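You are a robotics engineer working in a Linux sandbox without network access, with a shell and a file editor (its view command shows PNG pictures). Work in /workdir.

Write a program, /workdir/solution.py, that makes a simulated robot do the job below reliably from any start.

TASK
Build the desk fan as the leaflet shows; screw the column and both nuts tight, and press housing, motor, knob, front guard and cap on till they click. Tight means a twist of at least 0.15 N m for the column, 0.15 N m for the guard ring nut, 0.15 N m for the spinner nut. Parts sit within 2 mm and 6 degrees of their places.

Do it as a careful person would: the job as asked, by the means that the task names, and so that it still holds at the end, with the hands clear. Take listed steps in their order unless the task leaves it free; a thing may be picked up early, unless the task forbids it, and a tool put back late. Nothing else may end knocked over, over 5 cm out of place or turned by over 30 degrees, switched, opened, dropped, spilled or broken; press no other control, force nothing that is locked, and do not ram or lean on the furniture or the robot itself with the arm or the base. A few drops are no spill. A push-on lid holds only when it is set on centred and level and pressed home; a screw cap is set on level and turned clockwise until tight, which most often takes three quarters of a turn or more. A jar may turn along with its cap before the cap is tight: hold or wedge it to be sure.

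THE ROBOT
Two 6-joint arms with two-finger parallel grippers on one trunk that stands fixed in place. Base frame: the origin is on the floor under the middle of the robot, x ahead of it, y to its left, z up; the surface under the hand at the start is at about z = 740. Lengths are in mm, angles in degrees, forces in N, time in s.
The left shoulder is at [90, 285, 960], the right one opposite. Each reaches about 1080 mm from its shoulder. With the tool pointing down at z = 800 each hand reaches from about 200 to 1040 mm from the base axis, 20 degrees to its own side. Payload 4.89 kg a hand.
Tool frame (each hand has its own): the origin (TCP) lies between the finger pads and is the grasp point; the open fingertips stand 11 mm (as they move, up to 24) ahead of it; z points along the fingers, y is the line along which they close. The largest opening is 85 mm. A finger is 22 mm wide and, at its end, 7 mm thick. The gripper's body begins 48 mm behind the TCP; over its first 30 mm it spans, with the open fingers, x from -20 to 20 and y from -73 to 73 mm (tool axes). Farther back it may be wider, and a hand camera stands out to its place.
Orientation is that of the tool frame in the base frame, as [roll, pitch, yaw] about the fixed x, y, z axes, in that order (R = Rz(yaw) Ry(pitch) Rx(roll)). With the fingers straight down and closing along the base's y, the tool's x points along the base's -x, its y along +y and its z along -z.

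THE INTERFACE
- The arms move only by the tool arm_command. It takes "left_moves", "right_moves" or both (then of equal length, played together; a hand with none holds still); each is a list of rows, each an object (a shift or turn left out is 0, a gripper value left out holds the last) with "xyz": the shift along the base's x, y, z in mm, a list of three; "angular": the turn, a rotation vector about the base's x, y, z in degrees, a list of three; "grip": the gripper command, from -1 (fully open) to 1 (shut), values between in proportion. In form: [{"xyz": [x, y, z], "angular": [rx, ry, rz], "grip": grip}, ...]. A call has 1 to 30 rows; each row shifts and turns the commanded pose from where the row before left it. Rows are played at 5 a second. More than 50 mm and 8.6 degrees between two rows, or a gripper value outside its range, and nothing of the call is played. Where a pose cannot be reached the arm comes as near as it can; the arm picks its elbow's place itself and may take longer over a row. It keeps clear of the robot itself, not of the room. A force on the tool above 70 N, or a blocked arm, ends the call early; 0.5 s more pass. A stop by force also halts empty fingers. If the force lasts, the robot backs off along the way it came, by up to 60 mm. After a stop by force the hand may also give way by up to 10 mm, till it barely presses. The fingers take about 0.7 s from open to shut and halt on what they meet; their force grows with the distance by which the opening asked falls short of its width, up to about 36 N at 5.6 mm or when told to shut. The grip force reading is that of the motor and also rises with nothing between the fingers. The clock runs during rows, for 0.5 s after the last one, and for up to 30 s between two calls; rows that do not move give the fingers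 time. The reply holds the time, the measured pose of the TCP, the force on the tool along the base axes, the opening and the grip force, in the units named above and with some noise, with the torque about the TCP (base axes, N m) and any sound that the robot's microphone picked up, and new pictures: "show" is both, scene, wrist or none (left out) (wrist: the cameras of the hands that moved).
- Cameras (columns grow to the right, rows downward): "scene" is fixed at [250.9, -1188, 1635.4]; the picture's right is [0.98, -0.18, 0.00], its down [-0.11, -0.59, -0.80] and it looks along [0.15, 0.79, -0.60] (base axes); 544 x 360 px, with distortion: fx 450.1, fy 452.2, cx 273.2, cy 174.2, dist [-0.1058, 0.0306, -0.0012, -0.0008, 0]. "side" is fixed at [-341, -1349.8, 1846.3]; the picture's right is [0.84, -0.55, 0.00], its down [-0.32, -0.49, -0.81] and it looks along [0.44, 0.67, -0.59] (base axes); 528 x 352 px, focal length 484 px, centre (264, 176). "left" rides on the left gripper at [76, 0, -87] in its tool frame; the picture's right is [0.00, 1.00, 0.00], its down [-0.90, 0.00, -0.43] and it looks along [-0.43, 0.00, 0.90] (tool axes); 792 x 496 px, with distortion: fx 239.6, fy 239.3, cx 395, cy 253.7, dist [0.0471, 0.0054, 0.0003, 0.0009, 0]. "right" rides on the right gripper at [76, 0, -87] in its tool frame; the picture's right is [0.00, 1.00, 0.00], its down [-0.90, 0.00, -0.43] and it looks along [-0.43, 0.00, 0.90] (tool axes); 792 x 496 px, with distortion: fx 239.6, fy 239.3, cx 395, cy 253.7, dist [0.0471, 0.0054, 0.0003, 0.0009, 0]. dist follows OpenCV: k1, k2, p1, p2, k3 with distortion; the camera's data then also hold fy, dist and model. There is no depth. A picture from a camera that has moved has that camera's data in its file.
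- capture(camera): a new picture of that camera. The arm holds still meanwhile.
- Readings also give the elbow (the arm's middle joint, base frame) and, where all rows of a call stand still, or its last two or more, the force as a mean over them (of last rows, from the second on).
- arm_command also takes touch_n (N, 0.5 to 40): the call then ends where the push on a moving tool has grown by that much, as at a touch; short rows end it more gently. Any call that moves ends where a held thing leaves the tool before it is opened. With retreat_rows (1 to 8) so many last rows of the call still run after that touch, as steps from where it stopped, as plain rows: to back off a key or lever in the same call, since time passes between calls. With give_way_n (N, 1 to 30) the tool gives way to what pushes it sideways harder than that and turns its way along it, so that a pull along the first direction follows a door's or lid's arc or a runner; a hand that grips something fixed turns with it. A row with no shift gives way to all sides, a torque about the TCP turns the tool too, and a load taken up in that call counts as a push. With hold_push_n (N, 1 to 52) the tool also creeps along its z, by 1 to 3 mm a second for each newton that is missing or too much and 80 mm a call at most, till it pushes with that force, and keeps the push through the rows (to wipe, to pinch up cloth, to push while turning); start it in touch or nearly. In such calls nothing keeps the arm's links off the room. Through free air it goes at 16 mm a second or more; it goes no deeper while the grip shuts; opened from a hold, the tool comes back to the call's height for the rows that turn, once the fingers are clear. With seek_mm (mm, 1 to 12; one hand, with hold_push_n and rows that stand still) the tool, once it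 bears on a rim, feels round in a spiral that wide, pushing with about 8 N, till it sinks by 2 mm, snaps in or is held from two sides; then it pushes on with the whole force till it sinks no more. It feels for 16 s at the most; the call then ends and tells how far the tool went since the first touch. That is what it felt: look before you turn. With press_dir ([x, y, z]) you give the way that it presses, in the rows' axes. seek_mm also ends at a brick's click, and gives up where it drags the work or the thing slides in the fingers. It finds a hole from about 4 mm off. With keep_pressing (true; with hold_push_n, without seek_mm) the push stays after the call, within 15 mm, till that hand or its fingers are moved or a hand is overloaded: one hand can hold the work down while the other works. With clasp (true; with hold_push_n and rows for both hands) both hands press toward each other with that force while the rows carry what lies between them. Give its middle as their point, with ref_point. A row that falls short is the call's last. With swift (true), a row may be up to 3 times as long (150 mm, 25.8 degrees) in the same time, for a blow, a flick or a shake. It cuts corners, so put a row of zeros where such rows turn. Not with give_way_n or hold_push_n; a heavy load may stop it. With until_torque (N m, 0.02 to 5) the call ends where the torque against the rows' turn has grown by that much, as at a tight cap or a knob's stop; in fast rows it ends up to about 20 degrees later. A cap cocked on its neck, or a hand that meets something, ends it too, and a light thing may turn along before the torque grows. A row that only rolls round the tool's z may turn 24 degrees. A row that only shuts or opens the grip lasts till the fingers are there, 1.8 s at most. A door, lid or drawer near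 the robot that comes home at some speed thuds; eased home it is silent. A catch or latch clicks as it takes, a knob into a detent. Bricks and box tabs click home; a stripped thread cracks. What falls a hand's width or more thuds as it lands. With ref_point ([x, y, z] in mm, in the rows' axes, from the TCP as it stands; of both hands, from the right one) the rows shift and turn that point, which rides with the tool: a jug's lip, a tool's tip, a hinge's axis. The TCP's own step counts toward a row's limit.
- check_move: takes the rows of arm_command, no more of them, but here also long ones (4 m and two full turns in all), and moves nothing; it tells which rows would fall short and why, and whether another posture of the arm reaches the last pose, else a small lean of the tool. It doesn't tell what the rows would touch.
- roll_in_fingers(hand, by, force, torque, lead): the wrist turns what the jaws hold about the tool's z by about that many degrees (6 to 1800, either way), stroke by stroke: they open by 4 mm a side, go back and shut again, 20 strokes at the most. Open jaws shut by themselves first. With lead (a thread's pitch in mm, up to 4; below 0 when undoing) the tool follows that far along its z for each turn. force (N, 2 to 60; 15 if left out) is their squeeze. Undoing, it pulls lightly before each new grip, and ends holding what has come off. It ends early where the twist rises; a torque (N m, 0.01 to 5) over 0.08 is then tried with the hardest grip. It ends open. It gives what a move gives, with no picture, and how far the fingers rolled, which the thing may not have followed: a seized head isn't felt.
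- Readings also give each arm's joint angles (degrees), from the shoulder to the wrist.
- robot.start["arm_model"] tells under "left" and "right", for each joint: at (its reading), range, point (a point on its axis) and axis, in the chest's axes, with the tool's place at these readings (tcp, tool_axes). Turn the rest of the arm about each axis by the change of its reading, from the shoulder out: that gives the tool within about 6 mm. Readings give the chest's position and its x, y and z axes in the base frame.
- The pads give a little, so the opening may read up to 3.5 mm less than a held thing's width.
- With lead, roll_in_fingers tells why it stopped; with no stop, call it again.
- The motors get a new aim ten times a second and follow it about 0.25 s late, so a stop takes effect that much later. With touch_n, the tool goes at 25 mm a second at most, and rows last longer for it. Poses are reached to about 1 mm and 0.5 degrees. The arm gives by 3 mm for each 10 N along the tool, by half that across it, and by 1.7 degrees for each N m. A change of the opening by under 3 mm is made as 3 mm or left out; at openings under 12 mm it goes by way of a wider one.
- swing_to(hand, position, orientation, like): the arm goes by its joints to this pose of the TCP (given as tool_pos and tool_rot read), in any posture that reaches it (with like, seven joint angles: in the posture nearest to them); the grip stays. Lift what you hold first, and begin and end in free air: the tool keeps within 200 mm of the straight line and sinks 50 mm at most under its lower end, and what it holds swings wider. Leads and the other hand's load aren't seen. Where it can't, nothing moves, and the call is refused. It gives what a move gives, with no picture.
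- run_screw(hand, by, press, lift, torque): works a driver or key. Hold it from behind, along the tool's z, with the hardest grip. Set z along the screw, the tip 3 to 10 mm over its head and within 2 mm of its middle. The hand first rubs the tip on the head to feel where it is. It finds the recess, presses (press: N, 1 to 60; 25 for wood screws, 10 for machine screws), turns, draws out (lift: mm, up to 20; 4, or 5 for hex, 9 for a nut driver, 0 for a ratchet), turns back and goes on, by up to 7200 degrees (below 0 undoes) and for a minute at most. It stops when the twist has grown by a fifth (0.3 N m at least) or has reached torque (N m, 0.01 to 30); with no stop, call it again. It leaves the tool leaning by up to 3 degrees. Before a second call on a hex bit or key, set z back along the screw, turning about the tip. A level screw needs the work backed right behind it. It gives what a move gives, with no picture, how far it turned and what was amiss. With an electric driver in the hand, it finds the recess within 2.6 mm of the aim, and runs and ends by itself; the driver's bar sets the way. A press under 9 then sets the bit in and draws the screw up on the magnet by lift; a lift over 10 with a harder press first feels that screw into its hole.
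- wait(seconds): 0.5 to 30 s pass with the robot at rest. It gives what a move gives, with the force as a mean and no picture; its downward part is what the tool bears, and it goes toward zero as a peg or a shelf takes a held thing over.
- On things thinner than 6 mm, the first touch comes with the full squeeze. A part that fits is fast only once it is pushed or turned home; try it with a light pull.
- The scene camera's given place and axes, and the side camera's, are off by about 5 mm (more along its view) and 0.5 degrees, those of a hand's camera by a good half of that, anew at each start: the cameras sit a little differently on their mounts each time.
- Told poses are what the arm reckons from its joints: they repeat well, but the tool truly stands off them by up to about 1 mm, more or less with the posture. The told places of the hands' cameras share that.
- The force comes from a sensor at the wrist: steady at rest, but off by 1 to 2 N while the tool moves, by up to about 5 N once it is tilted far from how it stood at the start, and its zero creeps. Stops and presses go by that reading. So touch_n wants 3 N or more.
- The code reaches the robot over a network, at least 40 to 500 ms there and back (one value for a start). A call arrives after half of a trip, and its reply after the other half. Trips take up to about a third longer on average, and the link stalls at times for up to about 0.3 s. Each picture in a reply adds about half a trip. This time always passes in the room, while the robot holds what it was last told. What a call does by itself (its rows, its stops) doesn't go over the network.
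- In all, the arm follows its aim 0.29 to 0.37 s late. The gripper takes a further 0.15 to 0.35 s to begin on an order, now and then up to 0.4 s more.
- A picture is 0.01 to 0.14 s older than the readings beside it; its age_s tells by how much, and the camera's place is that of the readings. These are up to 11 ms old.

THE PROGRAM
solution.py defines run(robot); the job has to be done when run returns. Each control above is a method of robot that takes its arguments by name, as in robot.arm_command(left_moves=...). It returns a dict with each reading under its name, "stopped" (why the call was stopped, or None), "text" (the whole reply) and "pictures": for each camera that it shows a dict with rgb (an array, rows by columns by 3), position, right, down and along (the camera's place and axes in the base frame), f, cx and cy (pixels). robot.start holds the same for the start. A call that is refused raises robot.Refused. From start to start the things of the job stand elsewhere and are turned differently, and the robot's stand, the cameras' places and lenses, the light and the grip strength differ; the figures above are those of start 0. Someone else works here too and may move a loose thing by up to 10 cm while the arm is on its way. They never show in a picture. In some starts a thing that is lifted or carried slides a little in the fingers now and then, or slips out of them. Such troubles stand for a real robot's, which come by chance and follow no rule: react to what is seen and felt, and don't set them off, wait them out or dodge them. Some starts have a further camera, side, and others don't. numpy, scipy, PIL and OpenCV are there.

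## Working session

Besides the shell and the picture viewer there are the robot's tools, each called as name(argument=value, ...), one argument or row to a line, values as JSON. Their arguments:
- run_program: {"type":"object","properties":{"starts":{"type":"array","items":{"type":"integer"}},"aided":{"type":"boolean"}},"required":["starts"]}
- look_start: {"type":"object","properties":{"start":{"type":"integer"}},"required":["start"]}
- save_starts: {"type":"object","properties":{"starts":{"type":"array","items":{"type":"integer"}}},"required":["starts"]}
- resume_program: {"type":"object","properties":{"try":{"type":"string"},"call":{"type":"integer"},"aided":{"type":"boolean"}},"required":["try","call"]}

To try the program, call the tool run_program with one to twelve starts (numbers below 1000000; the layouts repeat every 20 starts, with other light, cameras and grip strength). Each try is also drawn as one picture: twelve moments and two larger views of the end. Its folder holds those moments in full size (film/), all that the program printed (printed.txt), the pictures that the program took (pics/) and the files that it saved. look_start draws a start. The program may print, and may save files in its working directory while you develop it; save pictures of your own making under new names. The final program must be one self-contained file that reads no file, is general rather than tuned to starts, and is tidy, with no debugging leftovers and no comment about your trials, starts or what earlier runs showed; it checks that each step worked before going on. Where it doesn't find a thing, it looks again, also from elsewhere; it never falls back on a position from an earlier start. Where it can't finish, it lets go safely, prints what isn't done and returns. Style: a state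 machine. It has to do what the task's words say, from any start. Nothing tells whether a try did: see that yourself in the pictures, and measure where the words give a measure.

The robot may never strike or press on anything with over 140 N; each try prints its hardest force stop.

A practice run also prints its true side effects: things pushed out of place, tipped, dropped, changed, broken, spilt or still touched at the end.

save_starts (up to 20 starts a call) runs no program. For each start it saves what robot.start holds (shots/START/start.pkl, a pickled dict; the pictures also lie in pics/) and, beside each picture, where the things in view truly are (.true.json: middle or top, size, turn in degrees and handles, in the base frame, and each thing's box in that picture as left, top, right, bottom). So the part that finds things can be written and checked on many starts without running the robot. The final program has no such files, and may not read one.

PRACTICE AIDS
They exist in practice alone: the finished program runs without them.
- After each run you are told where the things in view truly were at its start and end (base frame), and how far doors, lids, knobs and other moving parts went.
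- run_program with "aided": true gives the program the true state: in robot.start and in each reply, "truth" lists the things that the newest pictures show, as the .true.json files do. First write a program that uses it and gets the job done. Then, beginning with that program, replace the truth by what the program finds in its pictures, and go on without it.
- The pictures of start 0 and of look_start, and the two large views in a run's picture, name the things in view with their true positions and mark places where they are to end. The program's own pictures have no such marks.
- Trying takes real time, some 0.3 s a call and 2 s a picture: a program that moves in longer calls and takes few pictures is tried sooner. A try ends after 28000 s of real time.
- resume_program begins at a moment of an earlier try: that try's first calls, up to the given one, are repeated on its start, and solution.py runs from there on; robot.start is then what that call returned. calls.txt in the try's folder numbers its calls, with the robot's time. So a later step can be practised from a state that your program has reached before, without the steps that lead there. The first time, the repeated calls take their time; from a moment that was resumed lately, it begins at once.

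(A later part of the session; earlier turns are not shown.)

run_program(
  starts=[10,11,12,13,14,15,16,17,18,19],
  aided=true,
)

```text
start 10: the program ran to its end; ended at 17 s after 7 calls; force stops 0; side effects: none; picture: runs/019_start10/film.png
truly, at the start (base frame, mm): desk fan base middle [699.0, -8.0, 769.0], turned -88.0 degrees; ballast weight middle [587.0, 56.0, 751.0], turned -63.0 degrees; ballast weight middle [685.0, 455.0, 751.0], turned 62.0 degrees; battery pack middle [545.0, 131.0, 751.0], turned -72.0 degrees; speed switch middle [594.0, 385.0, 759.0], turned -135.0 degrees; base cover middle [738.0, 151.0, 755.0], turned -75.0 degrees; rear guard middle [765.0, 320.0, 760.0], turned -90.0 degrees; propeller middle [807.0, -169.0, 752.0], turned -104.0 degrees; column middle [616.0, 316.0, 754.0], turned -171.0 degrees; speed knob middle [850.0, 13.0, 747.0], turned -62.0 degrees; motor housing middle [628.0, -175.0, 770.0], turned -137.0 degrees; desk fan motor middle [701.0, -128.0, 778.0], turned -67.0 degrees; guard ring nut middle [609.0, -295.0, 746.0], turned -180.0 degrees; spinner nut middle [592.0, -371.0, 749.0], turned -76.0 degrees; front guard middle [808.0, -373.0, 767.0], turned -53.0 degrees; hub cap middle [841.0, -50.0, 747.0], turned -85.0 degrees
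truly, at the end (base frame, mm): desk fan base middle [699.0, -8.0, 769.0], turned -88.0 degrees; ballast weight middle [587.0, 56.0, 751.0], turned -63.0 degrees; ballast weight middle [685.0, 455.0, 751.0], turned 62.0 degrees; battery pack middle [545.0, 131.0, 751.0], turned -72.0 degrees; speed switch middle [594.0, 385.0, 759.0], turned -135.0 degrees; base cover middle [738.0, 151.0, 755.0], turned -75.0 degrees; rear guard middle [765.0, 320.0, 760.0], turned -90.0 degrees; propeller middle [807.0, -169.0, 752.0], turned -104.0 degrees; column middle [616.0, 316.0, 754.0], turned -171.0 degrees; speed knob middle [850.0, 13.0, 747.0], turned -62.0 degrees; motor housing middle [628.0, -175.0, 770.0], turned -137.0 degrees; desk fan motor middle [701.0, -128.0, 778.0], turned -67.0 degrees; guard ring nut middle [609.0, -295.0, 746.0], turned -180.0 degrees; spinner nut middle [592.0, -371.0, 749.0], turned -76.0 degrees; front guard middle [808.0, -373.0, 767.0], turned -53.0 degrees; hub cap middle [841.0, -50.0, 747.0], turned -85.0 degrees

start 11: the program ran to its end; ended at 16 s after 7 calls; force stops 0; side effects: none; picture: runs/019_start11/film.png
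truly, at the start (base frame, mm): desk fan base middle [745.0, -30.0, 769.0], turned 0.0 degrees; ballast weight middle [590.0, -32.0, 751.0], turned 144.0 degrees; ballast weight middle [927.0, 29.0, 751.0], turned 47.0 degrees; battery pack middle [651.0, 337.0, 751.0], turned -178.0 degrees; speed switch middle [732.0, 74.0, 759.0], turned 159.0 degrees; base cover middle [857.0, 147.0, 755.0], turned -14.0 degrees; rear guard middle [914.0, 323.0, 760.0], turned 100.0 degrees; propeller middle [866.0, -177.0, 752.0], turned -83.0 degrees; column middle [596.0, 360.0, 773.0], turned -58.0 degrees; speed knob middle [841.0, 3.0, 747.0], turned -91.0 degrees; motor housing middle [625.0, -115.0, 770.0], turned -78.0 degrees; desk fan motor middle [688.0, -237.0, 778.0], turned -70.0 degrees; guard ring nut middle [646.0, -318.0, 746.0], turned -122.0 degrees; spinner nut middle [656.0, -415.0, 749.0], turned -90.0 degrees; front guard middle [787.0, -401.0, 767.0], turned -83.0 degrees; hub cap middle [905.0, -60.0, 747.0], turned 20.0 degrees
truly, at the end (base frame, mm): desk fan base middle [745.0, -30.0, 769.0], turned 0.0 degrees; ballast weight middle [590.0, -32.0, 751.0], turned 144.0 degrees; ballast weight middle [927.0, 29.0, 751.0], turned 47.0 degrees; battery pack middle [651.0, 337.0, 751.0], turned -178.0 degrees; speed switch middle [732.0, 74.0, 759.0], turned 159.0 degrees; base cover middle [857.0, 147.0, 755.0], turned -14.0 degrees; rear guard middle [914.0, 323.0, 760.0], turned 100.0 degrees; propeller middle [866.0, -177.0, 752.0], turned -83.0 degrees; column middle [596.0, 360.0, 773.0], turned -58.0 degrees; speed knob middle [841.0, 3.0, 747.0], turned -91.0 degrees; motor housing middle [625.0, -115.0, 770.0], turned -78.0 degrees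; desk fan motor middle [688.0, -237.0, 778.0], turned -70.0 degrees; guard ring nut middle [646.0, -318.0, 746.0], turned -122.0 degrees; spinner nut middle [656.0, -415.0, 749.0], turned -90.0 degrees; front guard middle [787.0, -401.0, 767.0], turned -83.0 degrees; hub cap middle [905.0, -60.0, 747.0], turned 20.0 degrees

start 12: the program ran to its end; ended at 14 s after 7 calls; force stops 0; side effects: none; picture: runs/019_start12/film.png
truly, at the start (base frame, mm): desk fan base middle [598.0, 48.0, 769.0], turned -3.0 degrees; ballast weight middle [570.0, 209.0, 751.0], turned 95.0 degrees; ballast weight middle [517.0, 308.0, 751.0], turned -73.0 degrees; battery pack middle [621.0, 343.0, 751.0], turned -75.0 degrees; speed switch middle [494.0, 79.0, 759.0], turned 150.0 degrees; base cover middle [762.0, 143.0, 755.0], turned -168.0 degrees; rear guard middle [758.0, 357.0, 760.0], turned -103.0 degrees; propeller middle [702.0, -192.0, 752.0], turned 138.0 degrees; column middle [513.0, 376.0, 773.0], turned -111.0 degrees; speed knob middle [693.0, -1.0, 747.0], turned -102.0 degrees; motor housing middle [538.0, -150.0, 770.0], turned 95.0 degrees; desk fan motor middle [534.0, -255.0, 778.0], turned -109.0 degrees; guard ring nut middle [540.0, -337.0, 746.0], turned -74.0 degrees; spinner nut middle [459.0, -270.0, 749.0], turned -99.0 degrees; front guard middle [761.0, -381.0, 767.0], turned -107.0 degrees; hub cap middle [786.0, -62.0, 747.0], turned 60.0 degrees
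truly, at the end (base frame, mm): desk fan base middle [598.0, 48.0, 769.0], turned -3.0 degrees; ballast weight middle [570.0, 209.0, 751.0], turned 95.0 degrees; ballast weight middle [517.0, 308.0, 751.0], turned -73.0 degrees; battery pack middle [621.0, 343.0, 751.0], turned -75.0 degrees; speed switch middle [494.0, 79.0, 759.0], turned 150.0 degrees; base cover middle [762.0, 143.0, 755.0], turned -168.0 degrees; rear guard middle [758.0, 357.0, 760.0], turned -103.0 degrees; propeller middle [702.0, -192.0, 752.0], turned 138.0 degrees; column middle [513.0, 376.0, 773.0], turned -111.0 degrees; speed knob middle [693.0, -1.0, 747.0], turned -102.0 degrees; motor housing middle [538.0, -150.0, 770.0], turned 95.0 degrees; desk fan motor middle [534.0, -255.0, 778.0], turned -109.0 degrees; guard ring nut middle [540.0, -337.0, 746.0], turned -74.0 degrees; spinner nut middle [459.0, -270.0, 749.0], turned -99.0 degrees; front guard middle [761.0, -381.0, 767.0], turned -107.0 degrees; hub cap middle [786.0, -62.0, 747.0], turned 60.0 degrees

start 13: the program ran to its end; ended at 15 s after 7 calls; force stops 0; side effects: none; picture: runs/019_start13/film.png
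truly, at the start (base frame, mm): desk fan base middle [653.0, 106.0, 769.0], turned -158.0 degrees; ballast weight middle [645.0, 453.0, 751.0], turned 120.0 degrees; ballast weight middle [798.0, 435.0, 751.0], turned 118.0 degrees; battery pack middle [738.0, -110.0, 751.0], turned -19.0 degrees; speed switch middle [598.0, 218.0, 759.0], turned -43.0 degrees; base cover middle [843.0, 139.0, 755.0], turned 104.0 degrees; rear guard middle [786.0, 313.0, 760.0], turned -88.0 degrees; propeller middle [835.0, -223.0, 752.0], turned -86.0 degrees; column middle [579.0, 372.0, 773.0], turned -100.0 degrees; speed knob middle [836.0, -41.0, 747.0], turned -56.0 degrees; motor housing middle [622.0, -38.0, 770.0], turned -87.0 degrees; desk fan motor middle [662.0, -244.0, 778.0], turned -91.0 degrees; guard ring nut middle [720.0, -254.0, 746.0], turned -8.0 degrees; spinner nut middle [661.0, -430.0, 749.0], turned -78.0 degrees; front guard middle [798.0, -381.0, 767.0], turned -92.0 degrees; hub cap middle [842.0, -103.0, 747.0], turned -100.0 degrees
truly, at the end (base frame, mm): desk fan base middle [653.0, 106.0, 769.0], turned -158.0 degrees; ballast weight middle [645.0, 453.0, 751.0], turned 120.0 degrees; ballast weight middle [798.0, 435.0, 751.0], turned 118.0 degrees; battery pack middle [738.0, -110.0, 751.0], turned -19.0 degrees; speed switch middle [598.0, 218.0, 759.0], turned -43.0 degrees; base cover middle [843.0, 139.0, 755.0], turned 104.0 degrees; rear guard middle [786.0, 313.0, 760.0], turned -88.0 degrees; propeller middle [835.0, -223.0, 752.0], turned -86.0 degrees; column middle [579.0, 372.0, 773.0], turned -100.0 degrees; speed knob middle [836.0, -41.0, 747.0], turned -56.0 degrees; motor housing middle [622.0, -38.0, 770.0], turned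 -87.0 degrees; desk fan motor middle [662.0, -244.0, 778.0], turned -91.0 degrees; guard ring nut middle [720.0, -254.0, 746.0], turned -8.0 degrees; spinner nut middle [661.0, -430.0, 749.0], turned -78.0 degrees; front guard middle [798.0, -381.0, 767.0], turned -92.0 degrees; hub cap middle [842.0, -103.0, 747.0], turned -100.0 degrees

start 14: the program ran to its end; ended at 15 s after 7 calls; force stops 0; side effects: none; picture: runs/019_start14/film.png
truly, at the start (base frame, mm): desk fan base middle [615.0, -38.0, 769.0], turned -90.0 degrees; ballast weight middle [541.0, 136.0, 751.0], turned 119.0 degrees; ballast weight middle [472.0, 358.0, 751.0], turned 160.0 degrees; battery pack middle [484.0, 74.0, 751.0], turned 31.0 degrees; speed switch middle [629.0, 253.0, 759.0], turned -134.0 degrees; base cover middle [667.0, 135.0, 755.0], turned 156.0 degrees; rear guard middle [750.0, 331.0, 760.0], turned -86.0 degrees; propeller middle [672.0, -186.0, 752.0], turned -14.0 degrees; column middle [603.0, 309.0, 754.0], turned -175.0 degrees; speed knob middle [804.0, 61.0, 747.0], turned -39.0 degrees; motor housing middle [479.0, -79.0, 770.0], turned -76.0 degrees; desk fan motor middle [468.0, -158.0, 778.0], turned -121.0 degrees; guard ring nut middle [515.0, -233.0, 746.0], turned -86.0 degrees; spinner nut middle [546.0, -411.0, 749.0], turned -125.0 degrees; front guard middle [746.0, -359.0, 767.0], turned -82.0 degrees; hub cap middle [719.0, 8.0, 747.0], turned -81.0 degrees
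truly, at the end (base frame, mm): desk fan base middle [615.0, -38.0, 769.0], turned -90.0 degrees; ballast weight middle [541.0, 136.0, 751.0], turned 119.0 degrees; ballast weight middle [472.0, 358.0, 751.0], turned 160.0 degrees; battery pack middle [484.0, 74.0, 751.0], turned 31.0 degrees; speed switch middle [629.0, 253.0, 759.0], turned -134.0 degrees; base cover middle [667.0, 135.0, 755.0], turned 156.0 degrees; rear guard middle [750.0, 331.0, 760.0], turned -86.0 degrees; propeller middle [672.0, -186.0, 752.0], turned -14.0 degrees; column middle [603.0, 309.0, 754.0], turned -175.0 degrees; speed knob middle [804.0, 61.0, 747.0], turned -39.0 degrees; motor housing middle [479.0, -79.0, 770.0], turned -76.0 degrees; desk fan motor middle [468.0, -158.0, 778.0], turned -121.0 degrees; guard ring nut middle [515.0, -233.0, 746.0], turned -86.0 degrees; spinner nut middle [546.0, -411.0, 749.0], turned -125.0 degrees; front guard middle [746.0, -359.0, 767.0], turned -82.0 degrees; hub cap middle [719.0, 8.0, 747.0], turned -81.0 degrees

start 15: the program ran to its end; ended at 17 s after 7 calls; force stops 0; side effects: none; picture: runs/019_start15/film.png
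truly, at the start (base frame, mm): desk fan base middle [407.0, -36.0, 769.0], turned -92.0 degrees; ballast weight middle [284.0, 75.0, 751.0], turned 154.0 degrees; ballast weight middle [405.0, 75.0, 751.0], turned -11.0 degrees; battery pack middle [349.0, 214.0, 751.0], turned 177.0 degrees; speed switch middle [274.0, 362.0, 759.0], turned -110.0 degrees; base cover middle [524.0, 123.0, 755.0], turned -171.0 degrees; rear guard middle [577.0, 323.0, 760.0], turned -87.0 degrees; propeller middle [537.0, -196.0, 752.0], turned 119.0 degrees; column middle [387.0, 303.0, 754.0], turned -160.0 degrees; speed knob middle [517.0, 13.0, 747.0], turned -139.0 degrees; motor housing middle [279.0, -123.0, 770.0], turned -75.0 degrees; desk fan motor middle [347.0, -208.0, 778.0], turned -124.0 degrees; guard ring nut middle [333.0, -290.0, 746.0], turned -95.0 degrees; spinner nut middle [309.0, -355.0, 749.0], turned -83.0 degrees; front guard middle [491.0, -398.0, 767.0], turned -81.0 degrees; hub cap middle [572.0, -70.0, 747.0], turned -93.0 degrees
truly, at the end (base frame, mm): desk fan base middle [407.0, -36.0, 769.0], turned -92.0 degrees; ballast weight middle [284.0, 75.0, 751.0], turned 154.0 degrees; ballast weight middle [405.0, 75.0, 751.0], turned -11.0 degrees; battery pack middle [349.0, 214.0, 751.0], turned 177.0 degrees; speed switch middle [274.0, 362.0, 759.0], turned -110.0 degrees; base cover middle [524.0, 123.0, 755.0], turned -171.0 degrees; rear guard middle [577.0, 323.0, 760.0], turned -87.0 degrees; propeller middle [537.0, -196.0, 752.0], turned 119.0 degrees; column middle [387.0, 303.0, 754.0], turned -160.0 degrees; speed knob middle [517.0, 13.0, 747.0], turned -139.0 degrees; motor housing middle [279.0, -123.0, 770.0], turned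 -75.0 degrees; desk fan motor middle [347.0, -208.0, 778.0], turned -124.0 degrees; guard ring nut middle [333.0, -290.0, 746.0], turned -95.0 degrees; spinner nut middle [309.0, -355.0, 749.0], turned -83.0 degrees; front guard middle [491.0, -398.0, 767.0], turned -81.0 degrees; hub cap middle [572.0, -70.0, 747.0], turned -93.0 degrees

start 16: the program ran to its end; ended at 16 s after 7 calls; force stops 0; side effects: none; picture: runs/019_start16/film.png
truly, at the start (base frame, mm): desk fan base middle [539.0, 90.0, 769.0], turned 114.0 degrees; ballast weight middle [716.0, 79.0, 751.0], turned -129.0 degrees; ballast weight middle [625.0, 369.0, 751.0], turned -30.0 degrees; battery pack middle [531.0, 388.0, 751.0], turned 102.0 degrees; speed switch middle [802.0, 242.0, 759.0], turned 154.0 degrees; base cover middle [618.0, 258.0, 755.0], turned 94.0 degrees; rear guard middle [804.0, 451.0, 760.0], turned -62.0 degrees; propeller middle [789.0, -80.0, 752.0], turned -80.0 degrees; column middle [615.0, 484.0, 754.0], turned -173.0 degrees; speed knob middle [854.0, 189.0, 747.0], turned -30.0 degrees; motor housing middle [648.0, -81.0, 770.0], turned -63.0 degrees; desk fan motor middle [532.0, -44.0, 778.0], turned -113.0 degrees; guard ring nut middle [555.0, -196.0, 746.0], turned -63.0 degrees; spinner nut middle [641.0, -283.0, 749.0], turned -53.0 degrees; front guard middle [827.0, -280.0, 767.0], turned -117.0 degrees; hub cap middle [732.0, 159.0, 747.0], turned -80.0 degrees
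truly, at the end (base frame, mm): desk fan base middle [539.0, 90.0, 769.0], turned 114.0 degrees; ballast weight middle [716.0, 79.0, 751.0], turned -129.0 degrees; ballast weight middle [625.0, 369.0, 751.0], turned -30.0 degrees; battery pack middle [531.0, 388.0, 751.0], turned 102.0 degrees; speed switch middle [802.0, 242.0, 759.0], turned 154.0 degrees; base cover middle [618.0, 258.0, 755.0], turned 94.0 degrees; rear guard middle [804.0, 451.0, 760.0], turned -62.0 degrees; propeller middle [789.0, -80.0, 752.0], turned -80.0 degrees; column middle [615.0, 484.0, 754.0], turned -173.0 degrees; speed knob middle [854.0, 189.0, 747.0], turned -30.0 degrees; motor housing middle [648.0, -81.0, 770.0], turned -63.0 degrees; desk fan motor middle [532.0, -44.0, 778.0], turned -113.0 degrees; guard ring nut middle [555.0, -196.0, 746.0], turned -63.0 degrees; spinner nut middle [641.0, -283.0, 749.0], turned -53.0 degrees; front guard middle [827.0, -280.0, 767.0], turned -117.0 degrees; hub cap middle [732.0, 159.0, 747.0], turned -80.0 degrees

start 17: the program ran to its end; ended at 18 s after 7 calls; force stops 0; side effects: none; picture: runs/019_start17/film.png
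truly, at the start (base frame, mm): desk fan base middle [675.0, -11.0, 769.0], turned -77.0 degrees; ballast weight middle [532.0, -22.0, 751.0], turned 90.0 degrees; ballast weight middle [532.0, 199.0, 751.0], turned -69.0 degrees; battery pack middle [544.0, 362.0, 751.0], turned 47.0 degrees; speed switch middle [630.0, 301.0, 759.0], turned -152.0 degrees; base cover middle [741.0, 159.0, 755.0], turned -91.0 degrees; rear guard middle [826.0, 354.0, 760.0], turned -66.0 degrees; propeller middle [721.0, -178.0, 752.0], turned -30.0 degrees; column middle [606.0, 358.0, 773.0], turned -53.0 degrees; speed knob middle [780.0, 38.0, 747.0], turned 114.0 degrees; motor housing middle [540.0, -98.0, 770.0], turned -113.0 degrees; desk fan motor middle [591.0, -232.0, 754.0], turned 138.0 degrees; guard ring nut middle [551.0, -331.0, 746.0], turned -83.0 degrees; spinner nut middle [601.0, -407.0, 749.0], turned -114.0 degrees; front guard middle [765.0, -364.0, 767.0], turned -91.0 degrees; hub cap middle [861.0, -24.0, 747.0], turned -80.0 degrees
truly, at the end (base frame, mm): desk fan base middle [675.0, -11.0, 769.0], turned -77.0 degrees; ballast weight middle [532.0, -22.0, 751.0], turned 90.0 degrees; ballast weight middle [532.0, 199.0, 751.0], turned -69.0 degrees; battery pack middle [544.0, 362.0, 751.0], turned 47.0 degrees; speed switch middle [630.0, 301.0, 759.0], turned -152.0 degrees; base cover middle [741.0, 159.0, 755.0], turned -91.0 degrees; rear guard middle [826.0, 354.0, 760.0], turned -66.0 degrees; propeller middle [721.0, -178.0, 752.0], turned -30.0 degrees; column middle [606.0, 358.0, 773.0], turned -53.0 degrees; speed knob middle [780.0, 38.0, 747.0], turned 114.0 degrees; motor housing middle [540.0, -98.0, 770.0], turned -113.0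 degrees; desk fan motor middle [591.0, -232.0, 754.0], turned 138.0 degrees; guard ring nut middle [551.0, -331.0, 746.0], turned -83.0 degrees; spinner nut middle [601.0, -407.0, 749.0], turned -114.0 degrees; front guard middle [765.0, -364.0, 767.0], turned -91.0 degrees; hub cap middle [861.0, -24.0, 747.0], turned -80.0 degrees

start 18: the program ran to its end; ended at 14 s after 7 calls; force stops 0; side effects: none; picture: runs/019_start18/film.png
truly, at the start (base frame, mm): desk fan base middle [542.0, 57.0, 769.0], turned -47.0 degrees; ballast weight middle [545.0, 201.0, 751.0], turned -77.0 degrees; ballast weight middle [579.0, 261.0, 751.0], turned 21.0 degrees; battery pack middle [524.0, 267.0, 751.0], turned 179.0 degrees; speed switch middle [603.0, 457.0, 759.0], turned 26.0 degrees; base cover middle [725.0, 129.0, 755.0], turned -85.0 degrees; rear guard middle [731.0, 321.0, 760.0], turned 5.0 degrees; propeller middle [704.0, -156.0, 752.0], turned 101.0 degrees; column middle [550.0, 388.0, 754.0], turned 81.0 degrees; speed knob middle [712.0, -28.0, 747.0], turned -101.0 degrees; motor housing middle [536.0, -90.0, 770.0], turned 178.0 degrees; desk fan motor middle [572.0, -222.0, 754.0], turned -84.0 degrees; guard ring nut middle [481.0, -246.0, 746.0], turned -76.0 degrees; spinner nut middle [550.0, -324.0, 749.0], turned 171.0 degrees; front guard middle [754.0, -369.0, 767.0], turned -78.0 degrees; hub cap middle [784.0, -23.0, 747.0], turned -169.0 degrees
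truly, at the end (base frame, mm): desk fan base middle [542.0, 57.0, 769.0], turned -47.0 degrees; ballast weight middle [545.0, 201.0, 751.0], turned -77.0 degrees; ballast weight middle [579.0, 261.0, 751.0], turned 21.0 degrees; battery pack middle [524.0, 267.0, 751.0], turned 179.0 degrees; speed switch middle [603.0, 457.0, 759.0], turned 26.0 degrees; base cover middle [725.0, 129.0, 755.0], turned -85.0 degrees; rear guard middle [731.0, 321.0, 760.0], turned 5.0 degrees; propeller middle [704.0, -156.0, 752.0], turned 101.0 degrees; column middle [550.0, 388.0, 754.0], turned 81.0 degrees; speed knob middle [712.0, -28.0, 747.0], turned -101.0 degrees; motor housing middle [536.0, -90.0, 770.0], turned 178.0 degrees; desk fan motor middle [572.0, -222.0, 754.0], turned -84.0 degrees; guard ring nut middle [481.0, -246.0, 746.0], turned -76.0 degrees; spinner nut middle [550.0, -324.0, 749.0], turned 171.0 degrees; front guard middle [754.0, -369.0, 767.0], turned -78.0 degrees; hub cap middle [784.0, -23.0, 747.0], turned -169.0 degrees

start 19: the program ran to its end; ended at 15 s after 7 calls; force stops 0; side effects: none; picture: runs/019_start19/film.png
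truly, at the start (base frame, mm): desk fan base middle [547.0, 24.0, 769.0], turned 159.0 degrees; ballast weight middle [503.0, 241.0, 751.0], turned 5.0 degrees; ballast weight middle [600.0, 234.0, 751.0], turned 144.0 degrees; battery pack middle [629.0, 364.0, 751.0], turned 109.0 degrees; speed switch middle [549.0, 229.0, 759.0], turned 15.0 degrees; base cover middle [739.0, 146.0, 755.0], turned -67.0 degrees; rear guard middle [754.0, 361.0, 760.0], turned -94.0 degrees; propeller middle [693.0, -226.0, 752.0], turned -83.0 degrees; column middle [560.0, 340.0, 754.0], turned 19.0 degrees; speed knob middle [807.0, -1.0, 747.0], turned -80.0 degrees; motor housing middle [526.0, -136.0, 770.0], turned -71.0 degrees; desk fan motor middle [558.0, -244.0, 754.0], turned 19.0 degrees; guard ring nut middle [566.0, -323.0, 746.0], turned -95.0 degrees; spinner nut middle [556.0, -394.0, 749.0], turned -80.0 degrees; front guard middle [699.0, -405.0, 767.0], turned -85.0 degrees; hub cap middle [744.0, -89.0, 747.0], turned 94.0 degrees
truly, at the end (base frame, mm): desk fan base middle [547.0, 24.0, 769.0], turned 159.0 degrees; ballast weight middle [503.0, 241.0, 751.0], turned 5.0 degrees; ballast weight middle [600.0, 234.0, 751.0], turned 144.0 degrees; battery pack middle [629.0, 364.0, 751.0], turned 109.0 degrees; speed switch middle [549.0, 229.0, 759.0], turned 15.0 degrees; base cover middle [739.0, 146.0, 755.0], turned -67.0 degrees; rear guard middle [754.0, 361.0, 760.0], turned -94.0 degrees; propeller middle [693.0, -226.0, 752.0], turned -83.0 degrees; column middle [560.0, 340.0, 754.0], turned 19.0 degrees; speed knob middle [807.0, -1.0, 747.0], turned -80.0 degrees; motor housing middle [526.0, -136.0, 770.0], turned -71.0 degrees;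 desk fan motor middle [558.0, -244.0, 754.0], turned 19.0 degrees; guard ring nut middle [566.0, -323.0, 746.0], turned -95.0 degrees; spinner nut middle [556.0, -394.0, 749.0], turned -80.0 degrees; front guard middle [699.0, -405.0, 767.0], turned -85.0 degrees; hub cap middle [744.0, -89.0, 747.0], turned 94.0 degrees
```

```bash
cd /workdir; ls runs/018_start1 runs/019_start11 | tr '\n' ' '; python3 - <<'E'
import cv2,numpy as np
ims=[cv2.imread(f'/workdir/runs/018_start{k}/{n}.png') for k,n in ((9,'sv0_left'),(9,'sv4_right'),(0,'sv2_left'),(0,'sv4_left'))]
cv2.imwrite('/workdir/pics/a.png',np.vstack([np.hstack(ims[i:i+2]) for i in range(0,4,2)]))
E
```

```text
runs/018_start1: calls.txt film film.png pics printed.txt solution.py sv0_left.json sv0_left.png sv0_right.json sv0_right.png sv1_left.json sv1_left.png sv1_right.json sv1_right.png sv2_left.json sv2_left.png sv2_right.json sv2_right.png sv3_left.json sv3_left.png sv3_right.json sv3_right.png sv4_left.json sv4_left.png sv4_right.json sv4_right.png sv5_left.json sv5_left.png sv5_right.json sv5_right.png truth.json  runs/019_start11: calls.txt film film.png pics printed.txt solution.py sv0_left.json sv0_left.png sv0_right.json sv0_right.png sv1_left.json sv1_left.png sv1_right.json sv1_right.png sv2_left.json sv2_left.png sv2_right.json sv2_right.png sv3_left.json sv3_left.png sv3_right.json sv3_right.png sv4_left.json sv4_left.png sv4_right.json sv4_right.png sv5_left.json sv5_left.png sv5_right.json sv5_right.png truth.json 
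```

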